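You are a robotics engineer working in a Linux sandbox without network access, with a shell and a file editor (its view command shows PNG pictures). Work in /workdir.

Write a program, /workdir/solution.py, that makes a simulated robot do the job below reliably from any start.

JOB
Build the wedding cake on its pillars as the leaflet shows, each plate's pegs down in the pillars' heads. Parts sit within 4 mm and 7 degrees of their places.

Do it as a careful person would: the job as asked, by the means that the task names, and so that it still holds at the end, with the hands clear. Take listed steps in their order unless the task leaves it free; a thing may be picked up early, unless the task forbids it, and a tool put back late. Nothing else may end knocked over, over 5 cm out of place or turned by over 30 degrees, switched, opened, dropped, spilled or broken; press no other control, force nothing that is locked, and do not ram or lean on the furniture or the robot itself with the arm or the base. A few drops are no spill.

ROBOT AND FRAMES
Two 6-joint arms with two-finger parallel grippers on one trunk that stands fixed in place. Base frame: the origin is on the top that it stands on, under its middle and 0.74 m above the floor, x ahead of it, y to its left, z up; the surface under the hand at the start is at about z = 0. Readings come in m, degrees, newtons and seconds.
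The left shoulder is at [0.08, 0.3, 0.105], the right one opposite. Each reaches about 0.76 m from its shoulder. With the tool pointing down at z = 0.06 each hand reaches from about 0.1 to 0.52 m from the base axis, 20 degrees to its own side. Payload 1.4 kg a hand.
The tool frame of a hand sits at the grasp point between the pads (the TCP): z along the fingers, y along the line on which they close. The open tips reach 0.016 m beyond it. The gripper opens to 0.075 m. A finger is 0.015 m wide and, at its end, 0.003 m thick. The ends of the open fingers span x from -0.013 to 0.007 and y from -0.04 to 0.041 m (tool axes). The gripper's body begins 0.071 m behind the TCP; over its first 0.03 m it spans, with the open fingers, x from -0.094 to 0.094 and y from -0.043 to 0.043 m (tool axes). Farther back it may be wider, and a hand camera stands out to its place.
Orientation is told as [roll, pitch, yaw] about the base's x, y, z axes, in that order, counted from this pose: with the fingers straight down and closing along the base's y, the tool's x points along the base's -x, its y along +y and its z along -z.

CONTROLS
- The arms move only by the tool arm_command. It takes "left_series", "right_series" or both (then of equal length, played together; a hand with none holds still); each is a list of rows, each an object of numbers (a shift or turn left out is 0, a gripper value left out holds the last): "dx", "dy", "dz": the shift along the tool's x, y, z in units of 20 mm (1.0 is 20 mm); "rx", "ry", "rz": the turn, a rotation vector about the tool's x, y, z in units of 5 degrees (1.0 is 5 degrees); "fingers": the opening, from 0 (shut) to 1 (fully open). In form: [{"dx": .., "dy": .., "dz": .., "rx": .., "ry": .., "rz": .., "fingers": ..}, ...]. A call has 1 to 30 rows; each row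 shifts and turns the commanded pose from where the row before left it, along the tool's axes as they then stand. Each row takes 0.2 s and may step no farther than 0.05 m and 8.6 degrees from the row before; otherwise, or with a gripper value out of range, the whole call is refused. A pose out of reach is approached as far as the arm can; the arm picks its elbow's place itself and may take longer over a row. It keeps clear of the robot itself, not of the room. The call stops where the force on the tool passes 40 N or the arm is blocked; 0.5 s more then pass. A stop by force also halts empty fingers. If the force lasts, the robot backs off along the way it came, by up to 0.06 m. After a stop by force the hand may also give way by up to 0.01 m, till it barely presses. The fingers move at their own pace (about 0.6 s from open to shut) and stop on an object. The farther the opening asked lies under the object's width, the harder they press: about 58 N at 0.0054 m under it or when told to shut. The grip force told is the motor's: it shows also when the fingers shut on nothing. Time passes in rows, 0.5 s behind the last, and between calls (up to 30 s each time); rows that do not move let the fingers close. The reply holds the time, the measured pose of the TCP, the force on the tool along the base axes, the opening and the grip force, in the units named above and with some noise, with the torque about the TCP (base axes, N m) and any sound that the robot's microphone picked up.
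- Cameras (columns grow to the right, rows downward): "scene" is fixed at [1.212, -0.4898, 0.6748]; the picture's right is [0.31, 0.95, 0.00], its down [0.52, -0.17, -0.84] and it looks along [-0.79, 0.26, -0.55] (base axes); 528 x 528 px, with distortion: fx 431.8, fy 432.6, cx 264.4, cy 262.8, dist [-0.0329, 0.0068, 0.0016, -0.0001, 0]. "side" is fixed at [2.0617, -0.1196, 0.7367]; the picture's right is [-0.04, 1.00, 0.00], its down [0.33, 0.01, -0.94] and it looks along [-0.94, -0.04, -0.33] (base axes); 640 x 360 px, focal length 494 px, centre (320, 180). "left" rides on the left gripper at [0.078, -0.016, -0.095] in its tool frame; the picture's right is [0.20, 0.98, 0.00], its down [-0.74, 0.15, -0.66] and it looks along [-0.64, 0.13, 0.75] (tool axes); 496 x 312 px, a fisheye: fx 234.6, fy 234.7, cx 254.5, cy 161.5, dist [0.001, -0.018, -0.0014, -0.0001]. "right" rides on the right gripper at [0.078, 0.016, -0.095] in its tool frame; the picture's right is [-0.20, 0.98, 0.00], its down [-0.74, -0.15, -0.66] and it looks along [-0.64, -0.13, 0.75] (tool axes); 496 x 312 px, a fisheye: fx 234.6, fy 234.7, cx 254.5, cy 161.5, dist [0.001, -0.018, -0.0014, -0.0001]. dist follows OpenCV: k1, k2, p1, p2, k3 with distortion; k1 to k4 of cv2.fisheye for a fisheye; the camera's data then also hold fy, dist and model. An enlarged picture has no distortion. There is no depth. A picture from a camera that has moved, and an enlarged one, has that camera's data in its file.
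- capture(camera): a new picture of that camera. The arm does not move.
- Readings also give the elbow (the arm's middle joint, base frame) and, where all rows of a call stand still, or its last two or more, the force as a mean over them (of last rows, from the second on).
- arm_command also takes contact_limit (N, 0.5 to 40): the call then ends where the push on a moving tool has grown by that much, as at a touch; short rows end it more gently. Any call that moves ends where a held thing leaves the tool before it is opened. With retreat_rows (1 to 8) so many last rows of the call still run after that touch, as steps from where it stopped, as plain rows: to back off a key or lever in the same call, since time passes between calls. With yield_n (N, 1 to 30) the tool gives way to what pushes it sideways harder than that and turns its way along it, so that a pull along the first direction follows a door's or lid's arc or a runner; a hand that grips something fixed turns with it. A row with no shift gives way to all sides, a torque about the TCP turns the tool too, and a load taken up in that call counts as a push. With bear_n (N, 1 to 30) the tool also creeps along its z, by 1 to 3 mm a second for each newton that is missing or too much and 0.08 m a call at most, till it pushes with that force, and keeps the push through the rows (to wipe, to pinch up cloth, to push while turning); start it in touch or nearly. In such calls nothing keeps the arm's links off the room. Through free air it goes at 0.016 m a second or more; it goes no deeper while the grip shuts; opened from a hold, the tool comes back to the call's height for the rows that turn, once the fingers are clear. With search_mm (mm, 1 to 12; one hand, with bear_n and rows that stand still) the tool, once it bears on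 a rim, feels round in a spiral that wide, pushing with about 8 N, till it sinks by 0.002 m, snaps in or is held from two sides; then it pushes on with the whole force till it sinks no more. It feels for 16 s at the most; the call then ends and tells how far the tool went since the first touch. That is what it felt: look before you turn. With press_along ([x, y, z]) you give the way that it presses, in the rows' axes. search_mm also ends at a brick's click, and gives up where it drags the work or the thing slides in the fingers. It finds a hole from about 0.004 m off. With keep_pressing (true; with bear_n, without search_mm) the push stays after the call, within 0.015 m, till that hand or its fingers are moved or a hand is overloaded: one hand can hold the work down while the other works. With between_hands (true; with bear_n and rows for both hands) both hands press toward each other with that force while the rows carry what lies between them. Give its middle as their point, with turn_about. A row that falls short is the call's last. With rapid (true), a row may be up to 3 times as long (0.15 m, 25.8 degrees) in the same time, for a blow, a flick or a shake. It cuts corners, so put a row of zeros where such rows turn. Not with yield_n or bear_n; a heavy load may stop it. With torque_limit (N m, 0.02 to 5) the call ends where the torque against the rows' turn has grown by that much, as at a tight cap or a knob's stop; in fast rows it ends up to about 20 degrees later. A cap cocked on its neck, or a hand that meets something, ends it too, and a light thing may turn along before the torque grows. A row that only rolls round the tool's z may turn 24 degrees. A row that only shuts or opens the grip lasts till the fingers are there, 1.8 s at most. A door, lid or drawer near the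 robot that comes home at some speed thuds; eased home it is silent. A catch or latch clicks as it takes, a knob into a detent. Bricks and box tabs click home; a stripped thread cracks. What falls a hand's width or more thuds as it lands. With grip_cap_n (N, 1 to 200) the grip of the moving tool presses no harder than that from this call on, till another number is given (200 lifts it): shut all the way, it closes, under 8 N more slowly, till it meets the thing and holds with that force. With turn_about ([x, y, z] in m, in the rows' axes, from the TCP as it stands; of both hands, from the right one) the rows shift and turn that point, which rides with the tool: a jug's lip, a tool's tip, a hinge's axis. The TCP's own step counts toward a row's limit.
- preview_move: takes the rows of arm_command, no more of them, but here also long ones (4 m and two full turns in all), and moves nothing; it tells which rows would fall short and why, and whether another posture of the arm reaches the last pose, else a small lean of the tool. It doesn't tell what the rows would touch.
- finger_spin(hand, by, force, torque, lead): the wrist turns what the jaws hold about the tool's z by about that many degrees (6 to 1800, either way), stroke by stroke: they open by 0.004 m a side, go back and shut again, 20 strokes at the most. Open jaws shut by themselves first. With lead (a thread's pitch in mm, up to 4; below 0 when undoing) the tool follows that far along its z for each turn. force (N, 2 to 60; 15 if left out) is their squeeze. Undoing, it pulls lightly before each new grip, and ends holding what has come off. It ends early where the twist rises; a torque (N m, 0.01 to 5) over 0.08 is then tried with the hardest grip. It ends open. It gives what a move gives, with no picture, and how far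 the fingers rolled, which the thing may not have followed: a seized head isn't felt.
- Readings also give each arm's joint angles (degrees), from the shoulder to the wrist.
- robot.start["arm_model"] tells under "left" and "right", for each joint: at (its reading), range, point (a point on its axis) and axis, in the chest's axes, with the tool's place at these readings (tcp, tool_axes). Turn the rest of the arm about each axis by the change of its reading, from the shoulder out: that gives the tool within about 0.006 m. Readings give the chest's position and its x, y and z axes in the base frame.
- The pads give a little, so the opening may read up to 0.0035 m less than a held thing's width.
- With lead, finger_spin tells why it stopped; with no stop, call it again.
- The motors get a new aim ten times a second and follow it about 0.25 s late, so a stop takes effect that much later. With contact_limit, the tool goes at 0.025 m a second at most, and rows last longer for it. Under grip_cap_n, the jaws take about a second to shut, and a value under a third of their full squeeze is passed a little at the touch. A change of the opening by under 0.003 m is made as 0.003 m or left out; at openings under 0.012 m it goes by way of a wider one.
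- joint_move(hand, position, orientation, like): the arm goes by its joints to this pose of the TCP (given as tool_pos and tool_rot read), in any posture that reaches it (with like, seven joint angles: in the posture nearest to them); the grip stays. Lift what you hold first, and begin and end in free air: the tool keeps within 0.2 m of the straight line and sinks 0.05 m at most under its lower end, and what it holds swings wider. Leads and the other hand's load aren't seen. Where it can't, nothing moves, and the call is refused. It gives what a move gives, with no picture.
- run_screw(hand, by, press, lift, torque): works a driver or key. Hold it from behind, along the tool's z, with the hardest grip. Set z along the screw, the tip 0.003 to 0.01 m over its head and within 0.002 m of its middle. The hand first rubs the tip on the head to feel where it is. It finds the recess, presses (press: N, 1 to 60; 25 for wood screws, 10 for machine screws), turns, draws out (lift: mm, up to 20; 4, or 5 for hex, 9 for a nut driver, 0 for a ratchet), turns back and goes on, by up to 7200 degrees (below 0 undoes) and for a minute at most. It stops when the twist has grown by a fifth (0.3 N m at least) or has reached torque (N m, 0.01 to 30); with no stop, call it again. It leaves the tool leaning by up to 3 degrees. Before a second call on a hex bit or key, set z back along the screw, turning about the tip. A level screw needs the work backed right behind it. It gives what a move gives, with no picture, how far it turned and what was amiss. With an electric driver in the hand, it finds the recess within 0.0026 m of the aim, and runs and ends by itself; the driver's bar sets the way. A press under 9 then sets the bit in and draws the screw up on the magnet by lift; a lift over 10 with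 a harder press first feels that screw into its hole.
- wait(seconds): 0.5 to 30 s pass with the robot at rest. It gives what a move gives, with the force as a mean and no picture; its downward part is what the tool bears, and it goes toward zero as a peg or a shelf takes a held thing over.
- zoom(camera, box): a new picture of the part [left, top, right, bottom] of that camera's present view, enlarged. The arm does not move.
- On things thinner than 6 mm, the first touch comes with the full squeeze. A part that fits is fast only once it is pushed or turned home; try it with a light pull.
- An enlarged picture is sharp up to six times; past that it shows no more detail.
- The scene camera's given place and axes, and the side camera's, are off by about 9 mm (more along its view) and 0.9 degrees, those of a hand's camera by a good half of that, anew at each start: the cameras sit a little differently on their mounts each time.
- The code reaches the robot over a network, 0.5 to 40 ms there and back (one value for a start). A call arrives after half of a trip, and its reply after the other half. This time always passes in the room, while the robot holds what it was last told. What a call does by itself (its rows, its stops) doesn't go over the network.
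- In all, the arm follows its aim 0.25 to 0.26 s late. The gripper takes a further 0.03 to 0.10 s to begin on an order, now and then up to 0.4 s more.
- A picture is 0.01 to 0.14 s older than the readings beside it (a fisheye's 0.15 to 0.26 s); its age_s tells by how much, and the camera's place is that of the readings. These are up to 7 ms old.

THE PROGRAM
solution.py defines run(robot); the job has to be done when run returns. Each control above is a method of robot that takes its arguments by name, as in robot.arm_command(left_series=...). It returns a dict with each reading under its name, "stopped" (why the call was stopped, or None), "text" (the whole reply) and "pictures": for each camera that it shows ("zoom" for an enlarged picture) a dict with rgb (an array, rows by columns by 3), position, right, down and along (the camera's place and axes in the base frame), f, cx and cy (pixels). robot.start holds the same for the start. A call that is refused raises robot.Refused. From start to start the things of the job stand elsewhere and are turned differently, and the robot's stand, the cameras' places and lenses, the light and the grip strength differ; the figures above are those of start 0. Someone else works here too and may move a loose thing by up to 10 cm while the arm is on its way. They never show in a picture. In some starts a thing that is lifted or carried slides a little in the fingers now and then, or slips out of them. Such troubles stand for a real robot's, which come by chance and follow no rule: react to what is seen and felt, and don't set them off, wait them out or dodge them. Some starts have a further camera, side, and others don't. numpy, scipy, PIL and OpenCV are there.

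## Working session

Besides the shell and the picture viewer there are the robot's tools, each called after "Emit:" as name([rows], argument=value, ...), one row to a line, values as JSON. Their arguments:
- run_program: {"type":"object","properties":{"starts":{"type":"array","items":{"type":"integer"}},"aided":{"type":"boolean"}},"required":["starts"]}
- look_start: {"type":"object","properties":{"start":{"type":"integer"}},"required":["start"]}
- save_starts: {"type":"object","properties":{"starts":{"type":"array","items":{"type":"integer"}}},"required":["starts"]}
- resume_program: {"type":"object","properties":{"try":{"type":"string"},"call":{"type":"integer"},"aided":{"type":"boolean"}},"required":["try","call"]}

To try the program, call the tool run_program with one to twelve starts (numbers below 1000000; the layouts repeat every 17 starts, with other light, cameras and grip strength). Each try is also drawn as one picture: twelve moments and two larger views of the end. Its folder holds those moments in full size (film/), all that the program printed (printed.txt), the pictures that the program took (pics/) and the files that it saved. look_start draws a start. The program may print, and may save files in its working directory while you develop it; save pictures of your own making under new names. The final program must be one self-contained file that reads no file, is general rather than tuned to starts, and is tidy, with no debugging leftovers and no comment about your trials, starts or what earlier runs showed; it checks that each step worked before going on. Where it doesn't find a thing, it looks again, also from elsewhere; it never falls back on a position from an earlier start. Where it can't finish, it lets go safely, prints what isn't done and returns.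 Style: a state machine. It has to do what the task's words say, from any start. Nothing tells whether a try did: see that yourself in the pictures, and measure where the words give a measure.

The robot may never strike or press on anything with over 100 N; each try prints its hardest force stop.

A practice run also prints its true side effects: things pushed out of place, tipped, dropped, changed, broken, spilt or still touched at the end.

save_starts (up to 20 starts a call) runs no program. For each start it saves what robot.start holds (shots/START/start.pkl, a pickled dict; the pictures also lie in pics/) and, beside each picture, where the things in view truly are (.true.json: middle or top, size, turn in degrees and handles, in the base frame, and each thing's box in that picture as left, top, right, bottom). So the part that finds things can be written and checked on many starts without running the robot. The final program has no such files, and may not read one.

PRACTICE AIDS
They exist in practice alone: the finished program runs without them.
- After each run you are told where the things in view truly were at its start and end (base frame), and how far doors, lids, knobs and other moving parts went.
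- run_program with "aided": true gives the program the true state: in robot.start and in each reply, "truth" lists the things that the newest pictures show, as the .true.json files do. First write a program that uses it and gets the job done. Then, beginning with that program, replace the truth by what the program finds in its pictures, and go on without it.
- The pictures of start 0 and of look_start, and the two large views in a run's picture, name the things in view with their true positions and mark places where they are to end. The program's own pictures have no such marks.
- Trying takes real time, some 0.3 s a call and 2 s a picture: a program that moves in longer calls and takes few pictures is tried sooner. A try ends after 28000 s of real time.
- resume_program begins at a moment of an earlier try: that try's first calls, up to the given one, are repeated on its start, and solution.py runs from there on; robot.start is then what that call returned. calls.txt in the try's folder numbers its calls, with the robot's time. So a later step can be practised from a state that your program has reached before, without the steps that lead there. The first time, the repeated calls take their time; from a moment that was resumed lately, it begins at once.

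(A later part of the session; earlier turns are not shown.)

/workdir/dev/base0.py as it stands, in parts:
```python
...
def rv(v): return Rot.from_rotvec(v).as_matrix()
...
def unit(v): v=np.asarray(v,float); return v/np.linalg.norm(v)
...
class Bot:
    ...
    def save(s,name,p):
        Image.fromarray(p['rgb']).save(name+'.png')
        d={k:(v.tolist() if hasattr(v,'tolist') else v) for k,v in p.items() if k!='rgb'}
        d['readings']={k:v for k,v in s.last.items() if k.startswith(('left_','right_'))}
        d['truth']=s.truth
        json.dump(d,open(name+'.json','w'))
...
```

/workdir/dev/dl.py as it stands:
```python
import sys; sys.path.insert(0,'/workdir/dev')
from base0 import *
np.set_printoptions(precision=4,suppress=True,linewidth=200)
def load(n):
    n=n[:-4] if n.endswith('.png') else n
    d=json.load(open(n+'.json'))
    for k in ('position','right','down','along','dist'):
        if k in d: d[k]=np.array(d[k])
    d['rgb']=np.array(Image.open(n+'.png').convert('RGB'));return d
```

View /tmp/a.png

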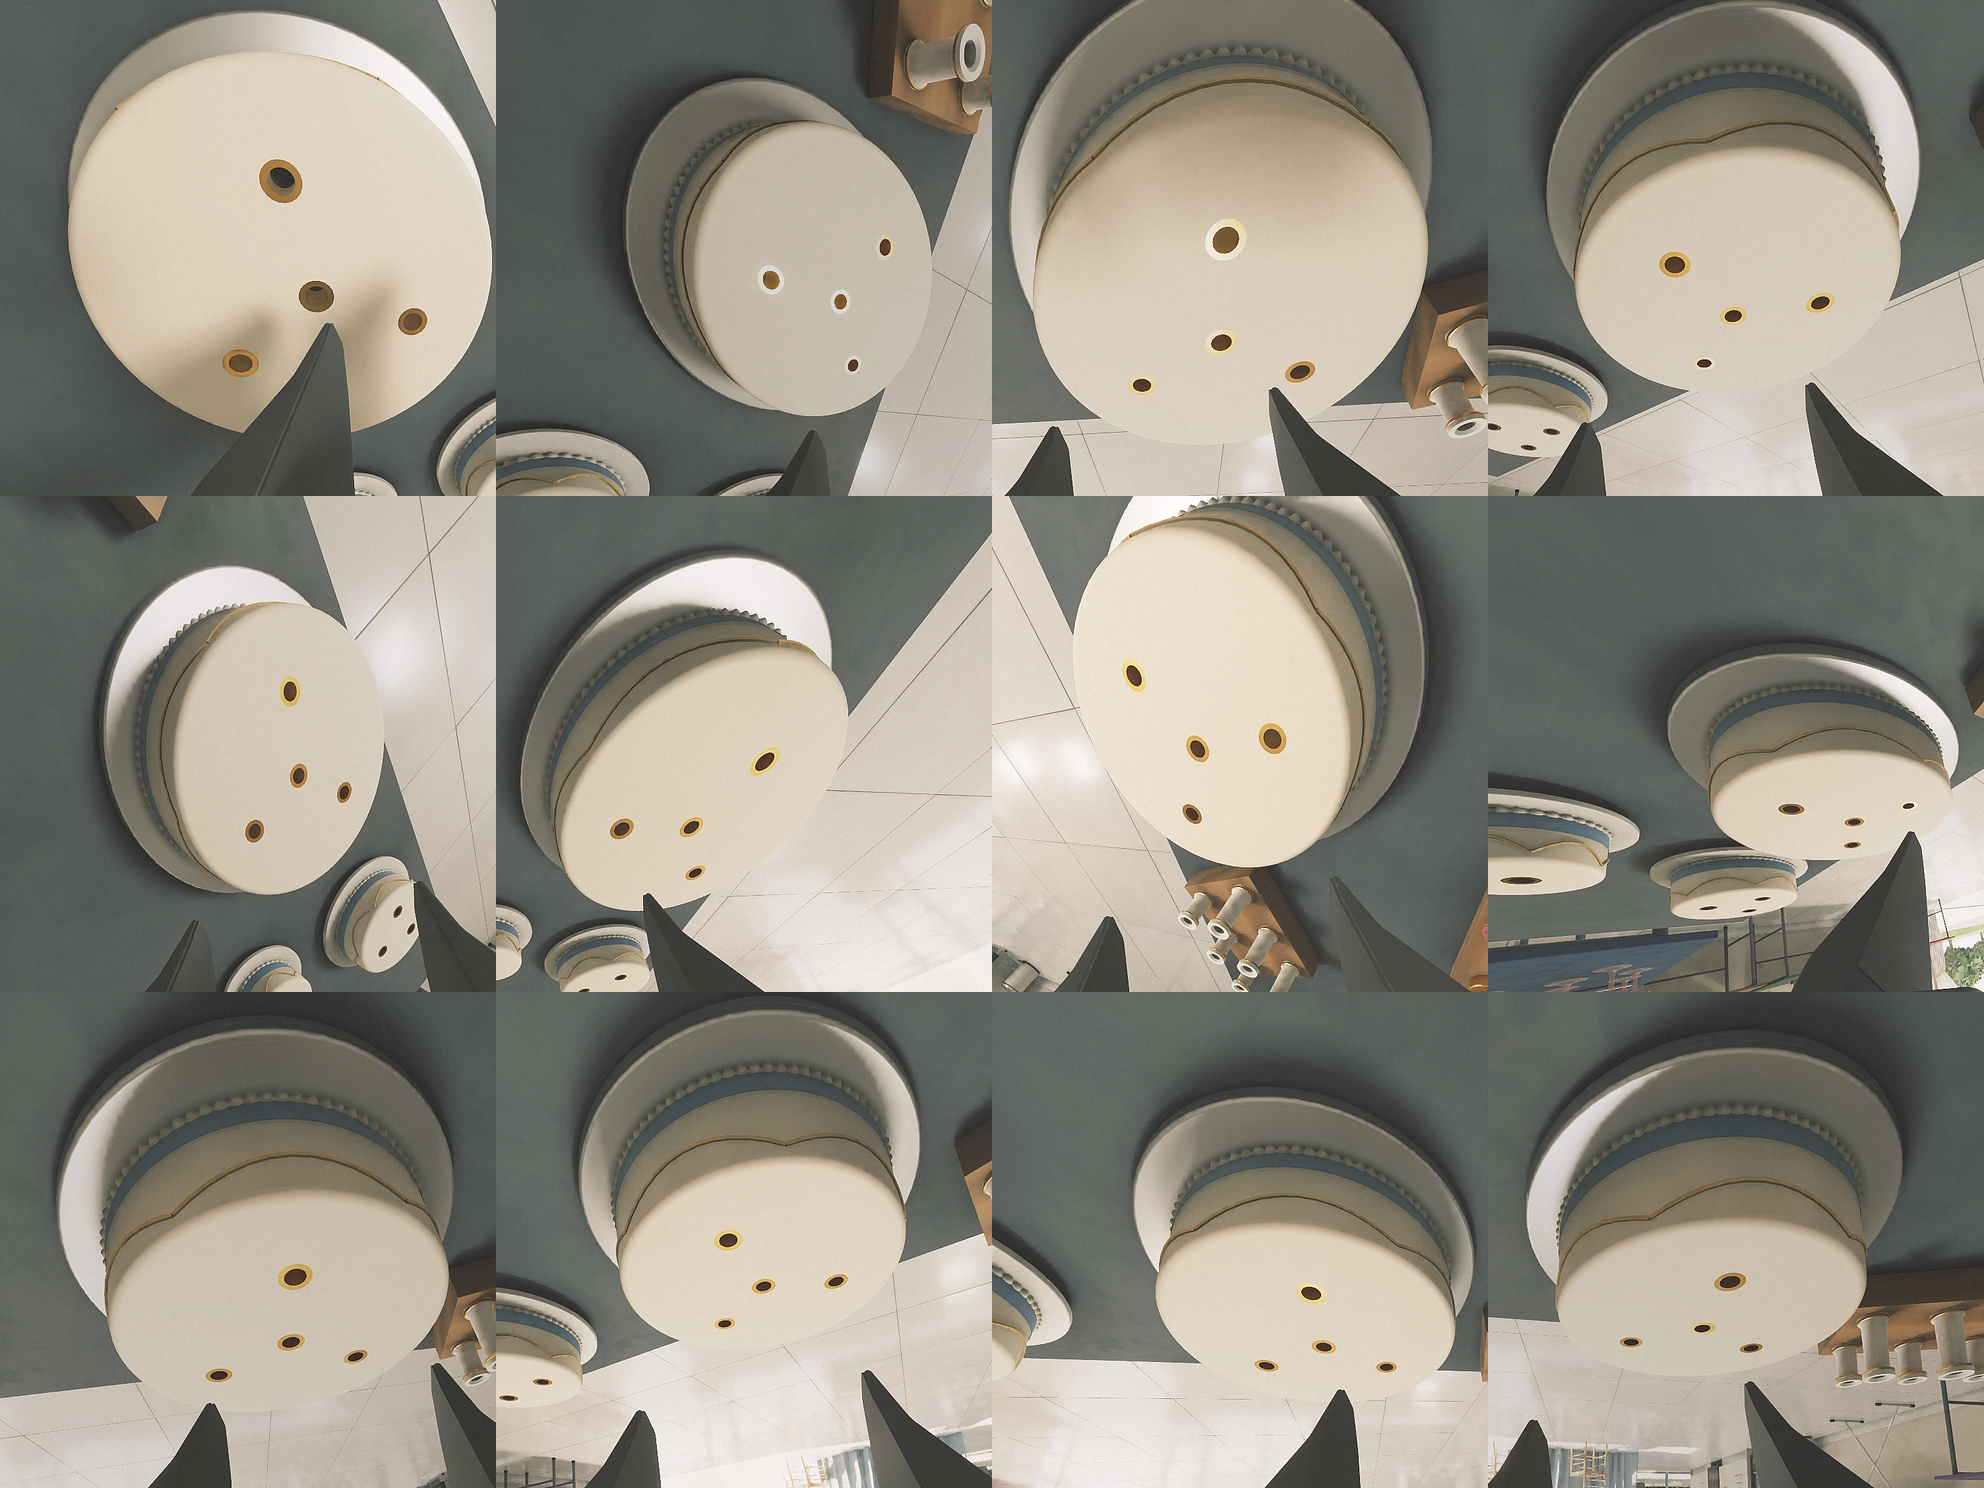

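```bash
cd /workdir/dev; cat > fit0.py <<'E'
from dl import *
from scipy.optimize import least_squares
from scipy.ndimage import gaussian_filter1d
LUM=np.array([1,1,1])/3.; WARM=np.array([1,0,-1.])
def camRT(p):
    R=np.c_[p['right'],p['down'],p['along']];u,_,vt=np.linalg.svd(R);return u@vt,np.array(p['position'],float)
def pj(p,R,c,P):
    d=(P-c)@R
    return np.stack([p['cx']+p['f']*d[:,0]/d[:,2],p['cy']+p.get('fy',p['f'])*d[:,1]/d[:,2]],1)
def ring(c,r,z,n,d,N,o=(0,0),lim=0.12):
    a=(np.arange(N)+.5)*2*np.pi/N;e=np.c_[np.cos(a),np.sin(a),0*a];Z=np.array([0,0,1.])
    P=e*r+[o[0],o[1],z];v=c-P;v/=np.linalg.norm(v,axis=1)[:,None]
    return P,np.cross(Z,e),e*d[0]+Z*d[1],((e*n[0]+Z*n[1])*v).sum(1)>lim
def limb(c,r,z,rho,up,N,o=(0,0)):
    a=(np.arange(N)+.5)*2*np.pi/N;e=np.c_[np.cos(a),np.sin(a),0*a];Z=np.array([0,0,1.])
    C=e*(r-rho)+[o[0],o[1],z-up*rho];v=c-C;vr_=(v*e).sum(1);vz=v[:,2]*up
    m=np.hypot(vr_,vz);ph=np.arctan2(vz,vr_);dl=np.arccos(np.clip(rho/m,-1,1))
    ps=np.where(vz>0,ph-dl,ph+dl);ok=(ps>=0)&(ps<=np.pi/2)
    n=e*np.cos(ps)[:,None]+Z*up*np.sin(ps)[:,None]
    return C+rho*n,np.cross(Z,e),n,ok
def side(c,r,z0,z1,N,o=(0,0)):
    v=c[:2]-o;D=np.hypot(*v);a0=np.arctan2(v[1],v[0]);da=np.arccos(r/D)
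    a=np.repeat([a0-da,a0+da],N);e=np.c_[np.cos(a),np.sin(a),0*a]
    P=e*r+np.c_[np.full(2*N,o[0]),np.full(2*N,o[1]),np.tile(np.linspace(z0,z1,N),2)]
    return P,np.tile([0,0,1.],(2*N,1)),e,np.ones(2*N,bool)
def hidden(c,P,r,z0,z1,o=(0,0)):
    d=c-P;p=P[:,:2]-o;a=(d[:,:2]**2).sum(1)+1e-12;b=(p*d[:,:2]).sum(1);cc=(p*p).sum(1)-r*r
    q=b*b-a*cc;s=np.sqrt(np.maximum(q,0));t0,t1=(-b-s)/a,(-b+s)/a
    dz=np.where(abs(d[:,2])<1e-9,1e-9,d[:,2]);u0,u1=(z0-P[:,2])/dz,(z1-P[:,2])/dz
    return (q>0)&(np.maximum(np.maximum(t0,np.minimum(u0,u1)),0)<np.minimum(np.minimum(t1,np.maximum(u0,u1)),1))
def search(p,uv,n,w,K):
    img=p.setdefault('_f',p['rgb'].astype('f4'));H,W=img.shape[:2]
    s=np.arange(-K-3,K+3.01,0.5);t=np.c_[-n[:,1],n[:,0]]
    prof=0
    for k in (-1,0,1):
        X=uv[:,None]+s[None,:,None]*n[:,None]+k*t[:,None]
        prof=prof+cv2.remap(img,(X[...,0]-OFF).astype('f4'),(X[...,1]-OFF).astype('f4'),cv2.INTER_LINEAR,borderMode=cv2.BORDER_REPLICATE)/3
    D=gaussian_filter1d(prof,1.6,axis=1,order=1)*2
    r=np.linalg.norm(D,axis=2)/1.7 if w is None else D@w
    r=r[:,5:-5];s=s[5:-5]
    pk=(r[:,1:-1]>=r[:,:-2])&(r[:,1:-1]>r[:,2:])
    sc=np.where(pk,r[:,1:-1]*np.exp(-0.5*(s[1:-1]/K/0.8)**2),-1e9);i=sc.argmax(1)+1;j=np.arange(len(i))
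    a,b,c=r[j,i-1],r[j,i],r[j,i+1];off=s[i]+0.25*(a-c)/np.minimum(a-2*b+c,-1e-6)
    ok=(sc.max(1)>3)&(uv.min(1)>4)&(uv[:,0]<W-4)&(uv[:,1]<H-4)
    return uv+off[:,None]*n,ok
OFF=0.5
def tier_curves(G,c,kind):
    g=lambda k:G[kind+k];out=[]
    R,H=g('R'),g('H');occ=lambda P:hidden(c,P,R-0.001,g('zp'),H-0.003)
    holes={'b':[(0,0)],'m':[],'t':[(0,0)]}[kind]
    if kind!='t': holes=holes+[(g('rh')*np.cos(a),g('rh')*np.sin(a)) for a in np.radians([90,210,330])]
    for o in holes:
        out.append(('hole',ring(c,g('ri'),H+g('dz'),(0,1),(1,0),24,o),LUM))
        out.append(('ring',ring(c,g('ro'),H+g('dz'),(0,1),(1,0),24,o),np.array([0,0,1.])))
    out.append(('ribbon',ring(c,R+0.0003,g('zr'),(1,0),(0,1),160),WARM))
    out.append(('top',limb(c,R,H,g('rho'),1,160),None))
    out.append(('side',side(c,R,g('zr')+.002,H-g('rho'),10),None))
    P,T,N,ok=limb(c,g('Rp'),g('zp'),g('rp'),1,160);out.append(('plate',(P,T,N,ok&~hidden(c,P,R+0.004,g('zp'),H)),None))
    out.append(('under',limb(c,g('Rp'),g('zu'),g('rp'),-1,160),None))
    return out
G0=dict(bR=.1,bH=.072,bzp=.012,bzu=0,bRp=.122,brp=.001,brho=.006,brh=.056,bri=.006,bro=.009,bdz=0,bzr=.028,
 mR=.065,mH=.067,mzp=.017,mzu=0.012,mRp=.086,mrp=.001,mrho=.006,mrh=.036,mri=.006,mro=.009,mdz=0,mzr=.032,
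 tR=.04,tH=.062,tzp=.017,tzu=0.012,tRp=.058,trp=.001,trho=.006,tri=.006,tro=.009,tdz=0,tzr=.032)
def draw(p,R,c,curves,Ro,po,scale=2):
    im=cv2.resize(p['rgb'],None,fx=scale,fy=scale,interpolation=cv2.INTER_CUBIC)
    for name,(P,T,N,ok),w in curves:
        for u in pj(p,R,c,P[ok]@Ro.T+po): cv2.circle(im,(int((u[0]*scale-.5)*16),int((u[1]*scale-.5)*16)),16,(255,0,0),-1,cv2.LINE_AA,4)
    return im
def Rz(d): return rv([0,0,np.radians(d)])
E
cat > /tmp/a.py <<'E'
import sys; sys.path.insert(0,'/workdir/dev')
from fit0 import *
ims=[]
for n,k in (('bottom','b'),('middle','m'),('top','t')):
    p=load('/workdir/runs/006_start16/s_'+n);R,c=camRT(p)
    t=[t for t in json.load(open('/workdir/shots/16/pics/000_scene.true.json'))['things'] if t['name'].startswith(n)][0]
    po=np.array(t['centre'])*[1,1,0];Ro=Rz(t['yaw'])
    ims.append(draw(p,R,c,tier_curves(G0,(c-po)@Ro,k),Ro,po,1))
Image.fromarray(np.hstack(ims)).save('/tmp/a.png')
E
python3 /tmp/a.py
```

```text
(no output)
```

View /tmp/a.png

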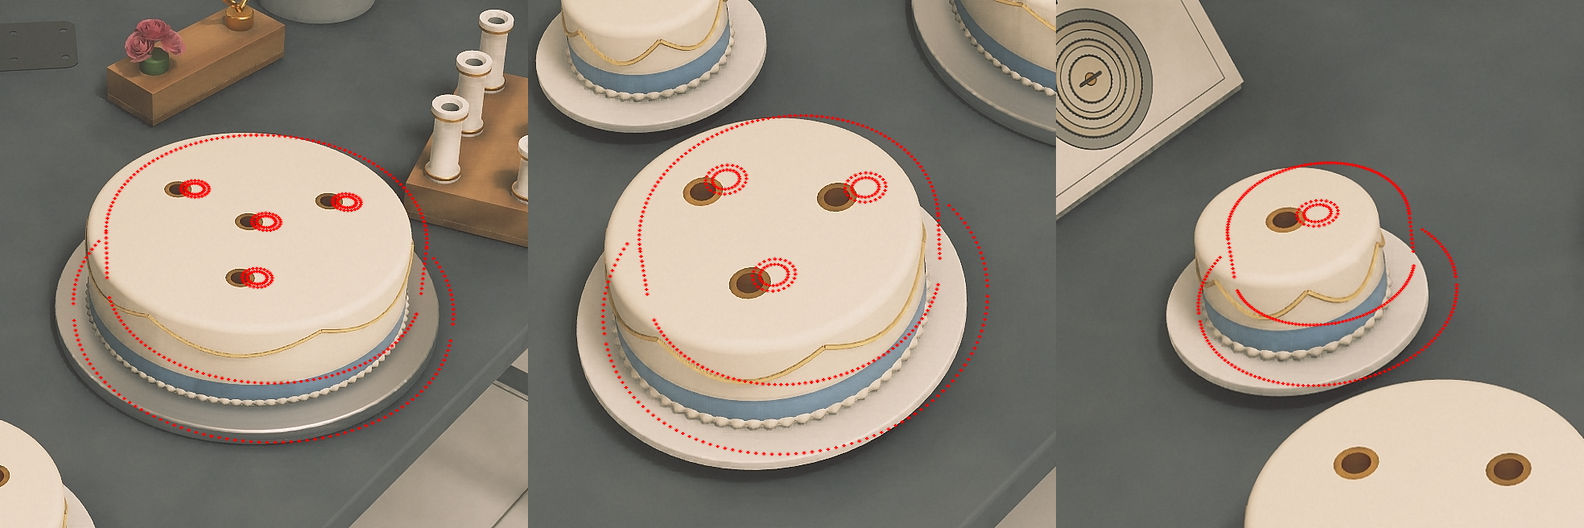

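```bash
cd /workdir/dev; cat >> fit0.py <<'E'
def flat(curves):
    P=np.vstack([c[1][0] for c in curves]);T=np.vstack([c[1][1] for c in curves]);N=np.vstack([c[1][2] for c in curves]);ok=np.concatenate([c[1][3] for c in curves])
    return P,T,N,ok
def normals(p,R,c,P,T,N):
    uv=pj(p,R,c,P);t=pj(p,R,c,P+1e-4*T)-uv;d=pj(p,R,c,P+1e-4*N)-uv
    n=np.c_[t[:,1],-t[:,0]]/np.linalg.norm(t,axis=1)[:,None];n*=np.sign((n*d).sum(1))[:,None]
    return uv,n
def match(p,R,c,curves,K):
    tg=[];ns=[];oks=[]
    for name,(P,T,N,ok),w in curves:
        uv,n=normals(p,R,c,P,T,N);m,o=search(p,uv,n,w,K if name not in('hole','ring') else min(K,6));tg.append(m);ns.append(n);oks.append(o&ok)
    return np.vstack(tg),np.vstack(ns),np.concatenate(oks)
def coarse(p,R,c,curves,rng=70):
    g=cv2.GaussianBlur(p['rgb'].astype('f4'),(0,0),2.5);gx=cv2.Sobel(g,-1,1,0)/8;gy=cv2.Sobel(g,-1,0,1)/8
    H,W=g.shape[:2];S=np.zeros((rng+1,rng+1));o=np.arange(-rng,rng+1,2)
    for name,(P,T,N,ok),w in curves:
        if not ok.any():continue
        uv,n=normals(p,R,c,P[ok],T[ok],N[ok]);ww=LUM if w is None else w;ax,ay=gx@ww,gy@ww
        for u,m in zip(uv.astype(int),n):
            X=np.clip(u[0]+o,0,W-1);Y=np.clip(u[1]+o,0,H-1);r=ax[np.ix_(Y,X)]*m[0]+ay[np.ix_(Y,X)]*m[1]
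            S+=np.clip(abs(r) if w is None else r,-5,5)*(2 if name=='hole' else 1)
    j,i=np.unravel_index(S.argmax(),S.shape);du,dv=o[i],o[j]
    P=flat(curves)[0].mean(0);u=pj(p,R,c,P[None])[0]
    a=unit([(u[0]-p['cx'])/p['f'],(u[1]-p['cy'])/p['f'],1]);b=unit([(u[0]+du-p['cx'])/p['f'],(u[1]+dv-p['cy'])/p['f'],1])
    return R@rv(np.cross(b,a))
def refine(p,R,c,fn,Ks=(20,12,8,5,3)):
    for K in Ks:
        cv=fn(c);tg,n,ok=match(p,R,c,cv,K);P=flat(cv)[0][ok];tg=tg[ok];n=n[ok]
        f=lambda x:np.r_[((pj(p,rv(x[:3])@R,rv(x[:3])@c+x[3:],P)-tg)*n).sum(1),x[:3]*K/2,x[3:]*K*2]
        r=least_squares(f,np.zeros(6),loss='cauchy',f_scale=K/6);x=r.x
        R,c=rv(x[:3])@R,rv(x[:3])@c+x[3:]
    return R,c,np.median(abs(r.fun)),(abs(r.fun)<1).sum()
E
cat > g1.py <<'E'
from fit0 import *
import glob
G=dict(G0);views=[]
tr=lambda s,n:[t for t in json.load(open(f'/workdir/shots/{s}/pics/000_scene.true.json'))['things'] if t['name'].startswith(n)][0]
L=[(f,16,'bottom') for f in sorted(glob.glob('../runs/006_start16/z??.png'))]
for n in ('bottom','middle','top'): L+=[('../runs/006_start16/s_'+n,16,n),('../runs/002_start13/%s_cake_tier'%n,13,n)]
ims=[]
for f,s,n in L:
    try: p=load(f)
    except Exception:
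        p=load('../runs/002_start13/pics/%03d_zoom'%{'bottom':9,'middle':10,'top':11}[n])
    t=tr(s,n);po=np.array(t['centre'])*[1,1,0];Ro=Rz(t['yaw']);R,c=camRT(p);R=Ro.T@R;c=(c-po)@Ro
    fn=lambda c:tier_curves(G,c,n[0])
    R=coarse(p,R,c,fn(c));R,c,m,k=refine(p,R,c,fn);print(f,m,k)
    views.append([p,n[0],R,c,f]);ims.append(cv2.resize(draw(p,R,c,fn(c),np.eye(3),0,1),(280,280),interpolation=cv2.INTER_AREA))
pickle.dump(views,open('/tmp/views.pkl','wb'))
Image.fromarray(np.vstack([np.hstack(ims[i:i+7]) for i in range(0,42,7)])).save('/tmp/a.png')
E
python3 g1.py
```

```text
../runs/006_start16/z00.png 0.0 6/workdir/dev/fit0.py:22: RuntimeWarning: invalid value encountered in arccos
  v=c[:2]-o;D=np.hypot(*v);a0=np.arctan2(v[1],v[0]);da=np.arccos(r/D)
/workdir/dev/fit0.py:88: RuntimeWarning: invalid value encountered in cast
  for u,m in zip(uv.astype(int),n):
Traceback (most recent call last):
  File "/workdir/dev/g1.py", line 15, in <module>
    views.append([p,n[0],R,c,f]);ims.append(cv2.resize(draw(p,R,c,fn(c),np.eye(3),0,1),(280,280),interpolation=cv2.INTER_AREA))
                                                       ~~~~^^^^^^^^^^^^^^^^^^^^^^^^^^^
  File "/workdir/dev/fit0.py", line 67, in draw
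    for u in pj(p,R,c,P[ok]@Ro.T+po): cv2.circle(im,(int((u[0]*scale-.5)*16),int((u[1]*scale-.5)*16)),16,(255,0,0),-1,cv2.LINE_AA,4)
                                                     ~~~^^^^^^^^^^^^^^^^^^^^
ValueError: cannot convert float NaN to integer
```

View /tmp/a.png

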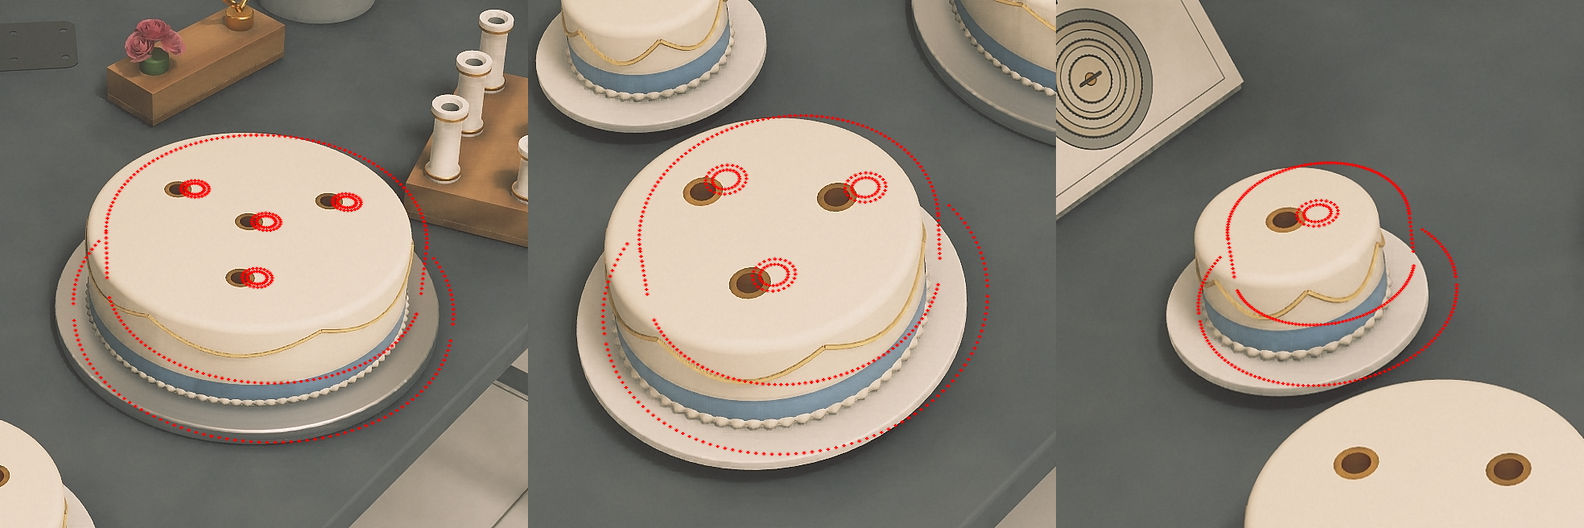

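```bash
cd /workdir/dev; sed -i 's/da=np.arccos(r\/D)/da=np.arccos(min(r\/D,0.99))/; s/return P,np.tile(\[0,0,1.\],(2\*N,1)),e,np.ones(2\*N,bool)/return P,np.tile([0,0,1.],(2*N,1)),e,np.full(2*N,D>r*1.05)/' fit0.py; python3 g1.py
```

```text
../runs/006_start16/z00.png 0.5723792209124428 242
../runs/006_start16/z01.png 0.46546177461238125 253
../runs/006_start16/z02.png 0.48853923772360286 277
../runs/006_start16/z03.png 0.3315442580317479 296
../runs/006_start16/z04.png 0.3596364608691993 344
../runs/006_start16/z05.png 0.34788981935623237 331
../runs/006_start16/z06.png 0.35209669253162024 314
../runs/006_start16/z07.png 0.2683014143589088 343
../runs/006_start16/z08.png 0.3835633531025091 346
../runs/006_start16/z09.png 0.41440408779647503 337
../runs/006_start16/z10.png 0.39980306089414286 332
../runs/006_start16/z11.png 0.31291510546348 367
../runs/006_start16/z12.png 0.5429711161800813 273
../runs/006_start16/z13.png 0.2657613398083681 341
../runs/006_start16/z14.png 0.3324369712374461 333
../runs/006_start16/z15.png 0.35714376272442633 329
../runs/006_start16/z16.png 0.498010647364866 279
../runs/006_start16/z17.png 0.37933567425227976 323
../runs/006_start16/z18.png 0.392587695343285 265
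../runs/006_start16/z19.png 0.548033548743182 272
../runs/006_start16/z20.png 0.36313821665534207 257
../runs/006_start16/z21.png 0.37657780055676515 249
../runs/006_start16/z22.png 0.4705132196446834 297
../runs/006_start16/z23.png 0.5501078133380881 195
../runs/006_start16/z24.png 0.2990081367769867 297
../runs/006_start16/z25.png 0.4137759328800803 204
../runs/006_start16/z26.png 0.4093543706993913 308
../runs/006_start16/z27.png 0.3438404109051624 337
../runs/006_start16/z28.png 0.32389467814180767 386
../runs/006_start16/z29.png 0.49094325183338783 293
../runs/006_start16/z30.png 0.3106102147958537 299
../runs/006_start16/z31.png 0.4505242069827048 281
../runs/006_start16/z32.png 0.3866710149933396 314
../runs/006_start16/z33.png 0.4014001562988069 330
../runs/006_start16/z34.png 0.366277514024616 312
../runs/006_start16/z35.png 0.37411284230838815 314
../runs/006_start16/s_bottom 0.37758803386968187 391
../runs/002_start13/bottom_cake_tier 0.40383403859500194 351
../runs/006_start16/s_middle 1.0160065594882215 147
../runs/002_start13/middle_cake_tier 0.8886043949877014 157
../runs/006_start16/s_top 0.13119466817049474 244
../runs/002_start13/top_cake_tier 0.14282297167493585 247
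```

View /tmp/a.png

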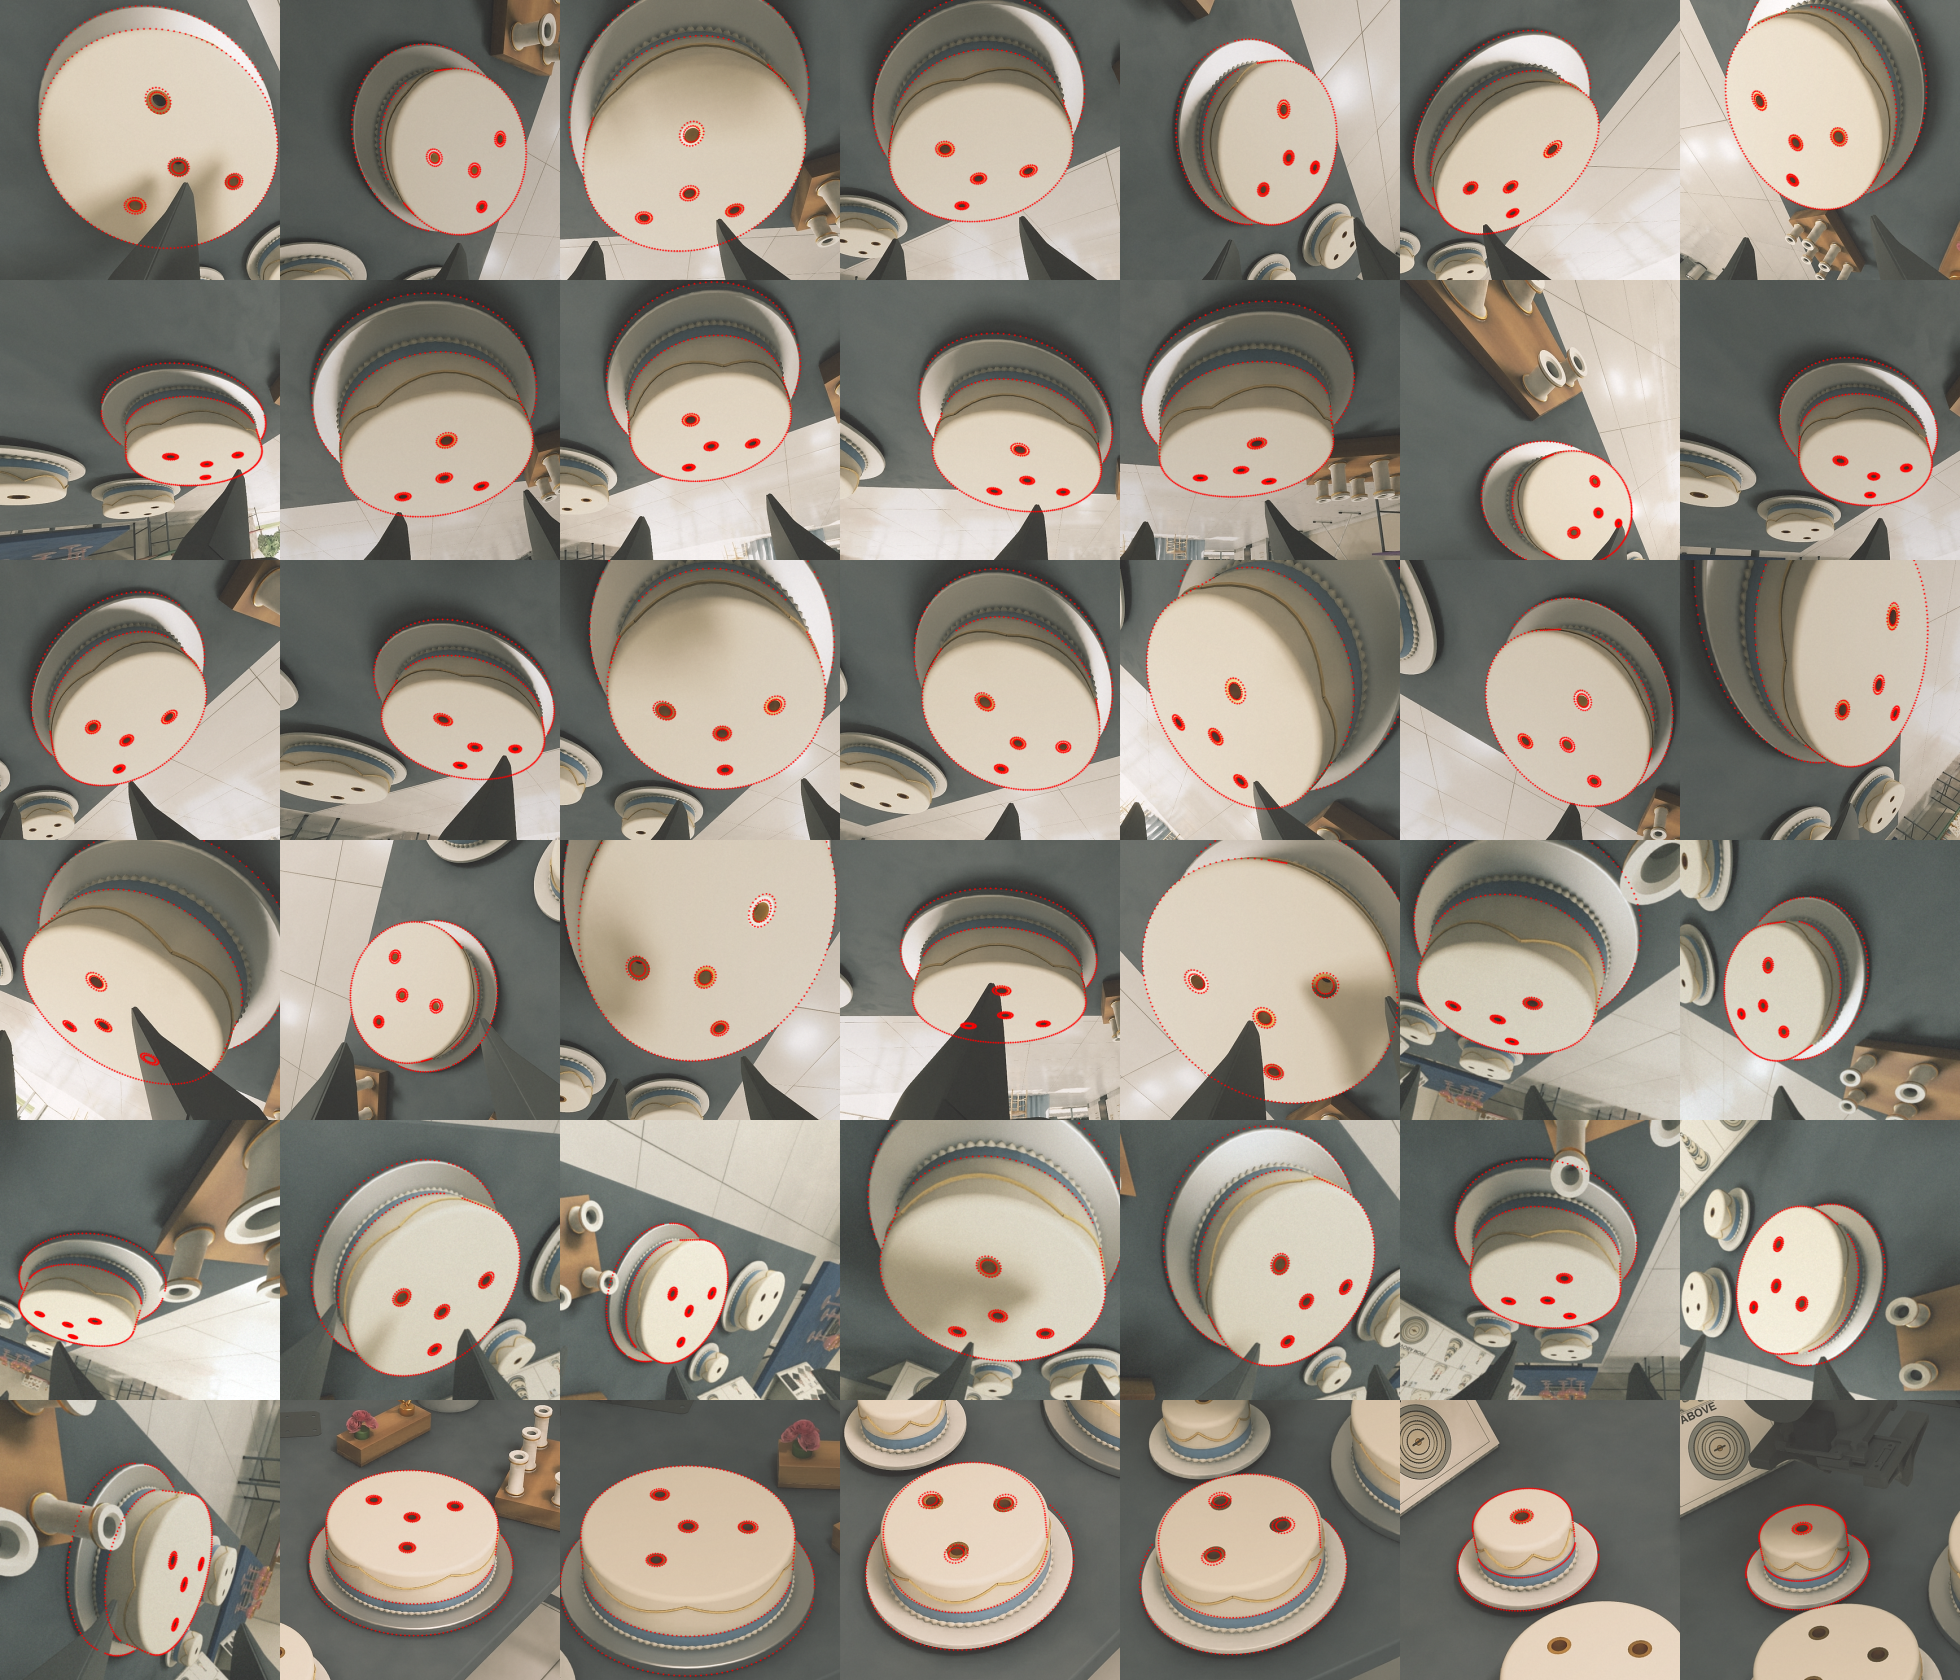

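```bash
cd /workdir/dev; cat > g2.py <<'E'
from fit0 import *
import fit0
views=pickle.load(open('/tmp/views.pkl','rb'))
G=dict(G0);G.update(mR=.068,mrh=.034)
def bundle(views,G,keys,fn,Ks=(6,4,3,2.5,2,2)):
    for K in Ks:
        H=np.zeros((len(keys),)*2);g=np.zeros(len(keys));st=[];allr=[]
        for v in views:
            p,k,R,c=v[:4];cv=fn(G,c,k);tg,n,ok=match(p,R,c,cv,K)
            res=lambda P,R,c:((pj(p,R,c,P[ok])-tg[ok])*n[ok]).sum(1)
            P=flat(cv)[0];r=res(P,R,c);w=1/(1+(r/(K/5))**2);allr.append(r)
            A=np.array([(res(P,rv(e[:3])@R,rv(e[:3])@c+e[3:])-r)/1e-5 for e in np.eye(6)*1e-5]).T
            B=np.array([(res(flat(fn({**G,q:G[q]+1e-5},c,k))[0],R,c)-r)/1e-5 for q in keys]).T
            Hi=np.linalg.inv(A.T@(A*w[:,None])+np.eye(6)*10);AB=A.T@(B*w[:,None]);ga=A.T@(w*r)
            H+=B.T@(B*w[:,None])-AB.T@Hi@AB;g+=B.T@(w*r)-AB.T@Hi@ga;st.append((Hi,AB,ga))
        H+=np.eye(len(keys))*1e5
        d=-np.linalg.solve(H,g)
        for q,x in zip(keys,d):G[q]+=x
        for v,(Hi,AB,ga) in zip(views,st):
            e=-Hi@(ga+AB@d);v[2],v[3]=rv(e[:3])@v[2],rv(e[:3])@v[3]+e[3:]
        print(K,np.median(abs(np.concatenate(allr))).round(3),{q:round(G[q]*1e3,2) for q in keys})
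    print('sd',(np.sqrt(np.diag(np.linalg.inv(H)))*0.3e3).round(2))
if __name__=='__main__':
    for k,keys in (('b','R zp rho rh ri ro dz zr zu'),('m','R zp rho rh ri ro zr zu'),('t','R zp rho ri ro zr zu')):
        vs=[v for v in views if v[1]==k]
        bundle(vs,G,[k+q for q in keys.split()],tier_curves,(8,6,4,3,2.5,2,2))
    pickle.dump((views,G),open('/tmp/views2.pkl','wb'))
E
python3 g2.py
```

```text
8 0.542 {'bR': np.float64(100.52), 'bzp': np.float64(11.33), 'brho': np.float64(5.98), 'brh': np.float64(55.63), 'bri': np.float64(5.94), 'bro': np.float64(8.52), 'bdz': np.float64(-0.3), 'bzr': np.float64(28.0), 'bzu': np.float64(-0.57)}
6 0.36 {'bR': np.float64(100.61), 'bzp': np.float64(11.36), 'brho': np.float64(5.97), 'brh': np.float64(55.46), 'bri': np.float64(5.8), 'bro': np.float64(8.53), 'bdz': np.float64(-0.35), 'bzr': np.float64(28.05), 'bzu': np.float64(-0.71)}
4 0.272 {'bR': np.float64(100.53), 'bzp': np.float64(11.28), 'brho': np.float64(5.76), 'brh': np.float64(55.35), 'bri': np.float64(5.67), 'bro': np.float64(8.62), 'bdz': np.float64(-0.28), 'bzr': np.float64(28.09), 'bzu': np.float64(-0.62)}
3 0.173 {'bR': np.float64(100.41), 'bzp': np.float64(11.14), 'brho': np.float64(5.58), 'brh': np.float64(55.28), 'bri': np.float64(5.62), 'bro': np.float64(8.65), 'bdz': np.float64(-0.2), 'bzr': np.float64(28.15), 'bzu': np.float64(-0.38)}
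2.5 0.142 {'bR': np.float64(100.3), 'bzp': np.float64(10.98), 'brho': np.float64(5.46), 'brh': np.float64(55.23), 'bri': np.float64(5.61), 'bro': np.float64(8.66), 'bdz': np.float64(-0.15), 'bzr': np.float64(28.22), 'bzu': np.float64(-0.09)}
2 0.128 {'bR': np.float64(100.21), 'bzp': np.float64(10.85), 'brho': np.float64(5.39), 'brh': np.float64(55.18), 'bri': np.float64(5.6), 'bro': np.float64(8.66), 'bdz': np.float64(-0.12), 'bzr': np.float64(28.28), 'bzu': np.float64(0.17)}
2 0.12 {'bR': np.float64(100.15), 'bzp': np.float64(10.74), 'brho': np.float64(5.35), 'brh': np.float64(55.15), 'bri': np.float64(5.59), 'bro': np.float64(8.66), 'bdz': np.float64(-0.1), 'bzr': np.float64(28.31), 'bzu': np.float64(0.34)}
sd [0.01 0.05 0.06 0.01 0.   0.   0.04 0.04 0.06]
8 2.103 {'mR': np.float64(68.2), 'mzp': np.float64(15.33), 'mrho': np.float64(8.03), 'mrh': np.float64(34.08), 'mri': np.float64(6.68), 'mro': np.float64(8.72), 'mzr': np.float64(34.61), 'mzu': np.float64(11.6)}
6 0.645 {'mR': np.float64(68.15), 'mzp': np.float64(16.58), 'mrho': np.float64(6.14), 'mrh': np.float64(34.23), 'mri': np.float64(7.6), 'mro': np.float64(8.67), 'mzr': np.float64(33.91), 'mzu': np.float64(11.09)}
4 0.298 {'mR': np.float64(68.03), 'mzp': np.float64(17.02), 'mrho': np.float64(5.31), 'mrh': np.float64(34.07), 'mri': np.float64(8.67), 'mro': np.float64(8.68), 'mzr': np.float64(33.54), 'mzu': np.float64(10.93)}
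3 0.067 {'mR': np.float64(67.97), 'mzp': np.float64(17.06), 'mrho': np.float64(5.15), 'mrh': np.float64(34.07), 'mri': np.float64(8.69), 'mro': np.float64(8.69), 'mzr': np.float64(33.45), 'mzu': np.float64(10.92)}
2.5 0.062 {'mR': np.float64(67.94), 'mzp': np.float64(17.07), 'mrho': np.float64(5.08), 'mrh': np.float64(34.07), 'mri': np.float64(8.69), 'mro': np.float64(8.69), 'mzr': np.float64(33.4), 'mzu': np.float64(10.91)}
2 0.066 {'mR': np.float64(67.94), 'mzp': np.float64(17.07), 'mrho': np.float64(5.07), 'mrh': np.float64(34.07), 'mri': np.float64(8.69), 'mro': np.float64(8.69), 'mzr': np.float64(33.39), 'mzu': np.float64(10.91)}
2 0.067 {'mR': np.float64(67.93), 'mzp': np.float64(17.07), 'mrho': np.float64(5.06), 'mrh': np.float64(34.07), 'mri': np.float64(8.69), 'mro': np.float64(8.69), 'mzr': np.float64(33.39), 'mzu': np.float64(10.91)}
sd [0.03 0.1  0.09 0.02 0.01 0.01 0.05 0.06]
8 1.569 {'tR': np.float64(40.38), 'tzp': np.float64(15.98), 'trho': np.float64(7.0), 'tri': np.float64(5.76), 'tro': np.float64(8.65), 'tzr': np.float64(34.17), 'tzu': np.float64(10.97)}
6 0.3 {'tR': np.float64(40.16), 'tzp': np.float64(16.43), 'trho': np.float64(6.11), 'tri': np.float64(5.69), 'tro': np.float64(8.66), 'tzr': np.float64(33.92), 'tzu': np.float64(11.12)}
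4 0.093 {'tR': np.float64(40.05), 'tzp': np.float64(16.81), 'trho': np.float64(5.5), 'tri': np.float64(5.62), 'tro': np.float64(8.68), 'tzr': np.float64(33.78), 'tzu': np.float64(11.16)}
3 0.061 {'tR': np.float64(39.99), 'tzp': np.float64(16.97), 'trho': np.float64(5.24), 'tri': np.float64(5.63), 'tro': np.float64(8.7), 'tzr': np.float64(33.67), 'tzu': np.float64(11.13)}
2.5 0.053 {'tR': np.float64(39.97), 'tzp': np.float64(17.03), 'trho': np.float64(5.13), 'tri': np.float64(5.63), 'tro': np.float64(8.7), 'tzr': np.float64(33.62), 'tzu': np.float64(11.12)}
2 0.053 {'tR': np.float64(39.95), 'tzp': np.float64(17.08), 'trho': np.float64(5.06), 'tri': np.float64(5.63), 'tro': np.float64(8.71), 'tzr': np.float64(33.59), 'tzu': np.float64(11.11)}
2 0.053 {'tR': np.float64(39.95), 'tzp': np.float64(17.09), 'trho': np.float64(5.04), 'tri': np.float64(5.63), 'tro': np.float64(8.71), 'tzr': np.float64(33.58), 'tzu': np.float64(11.11)}
sd [0.02 0.1  0.1  0.03 0.03 0.05 0.07]
```

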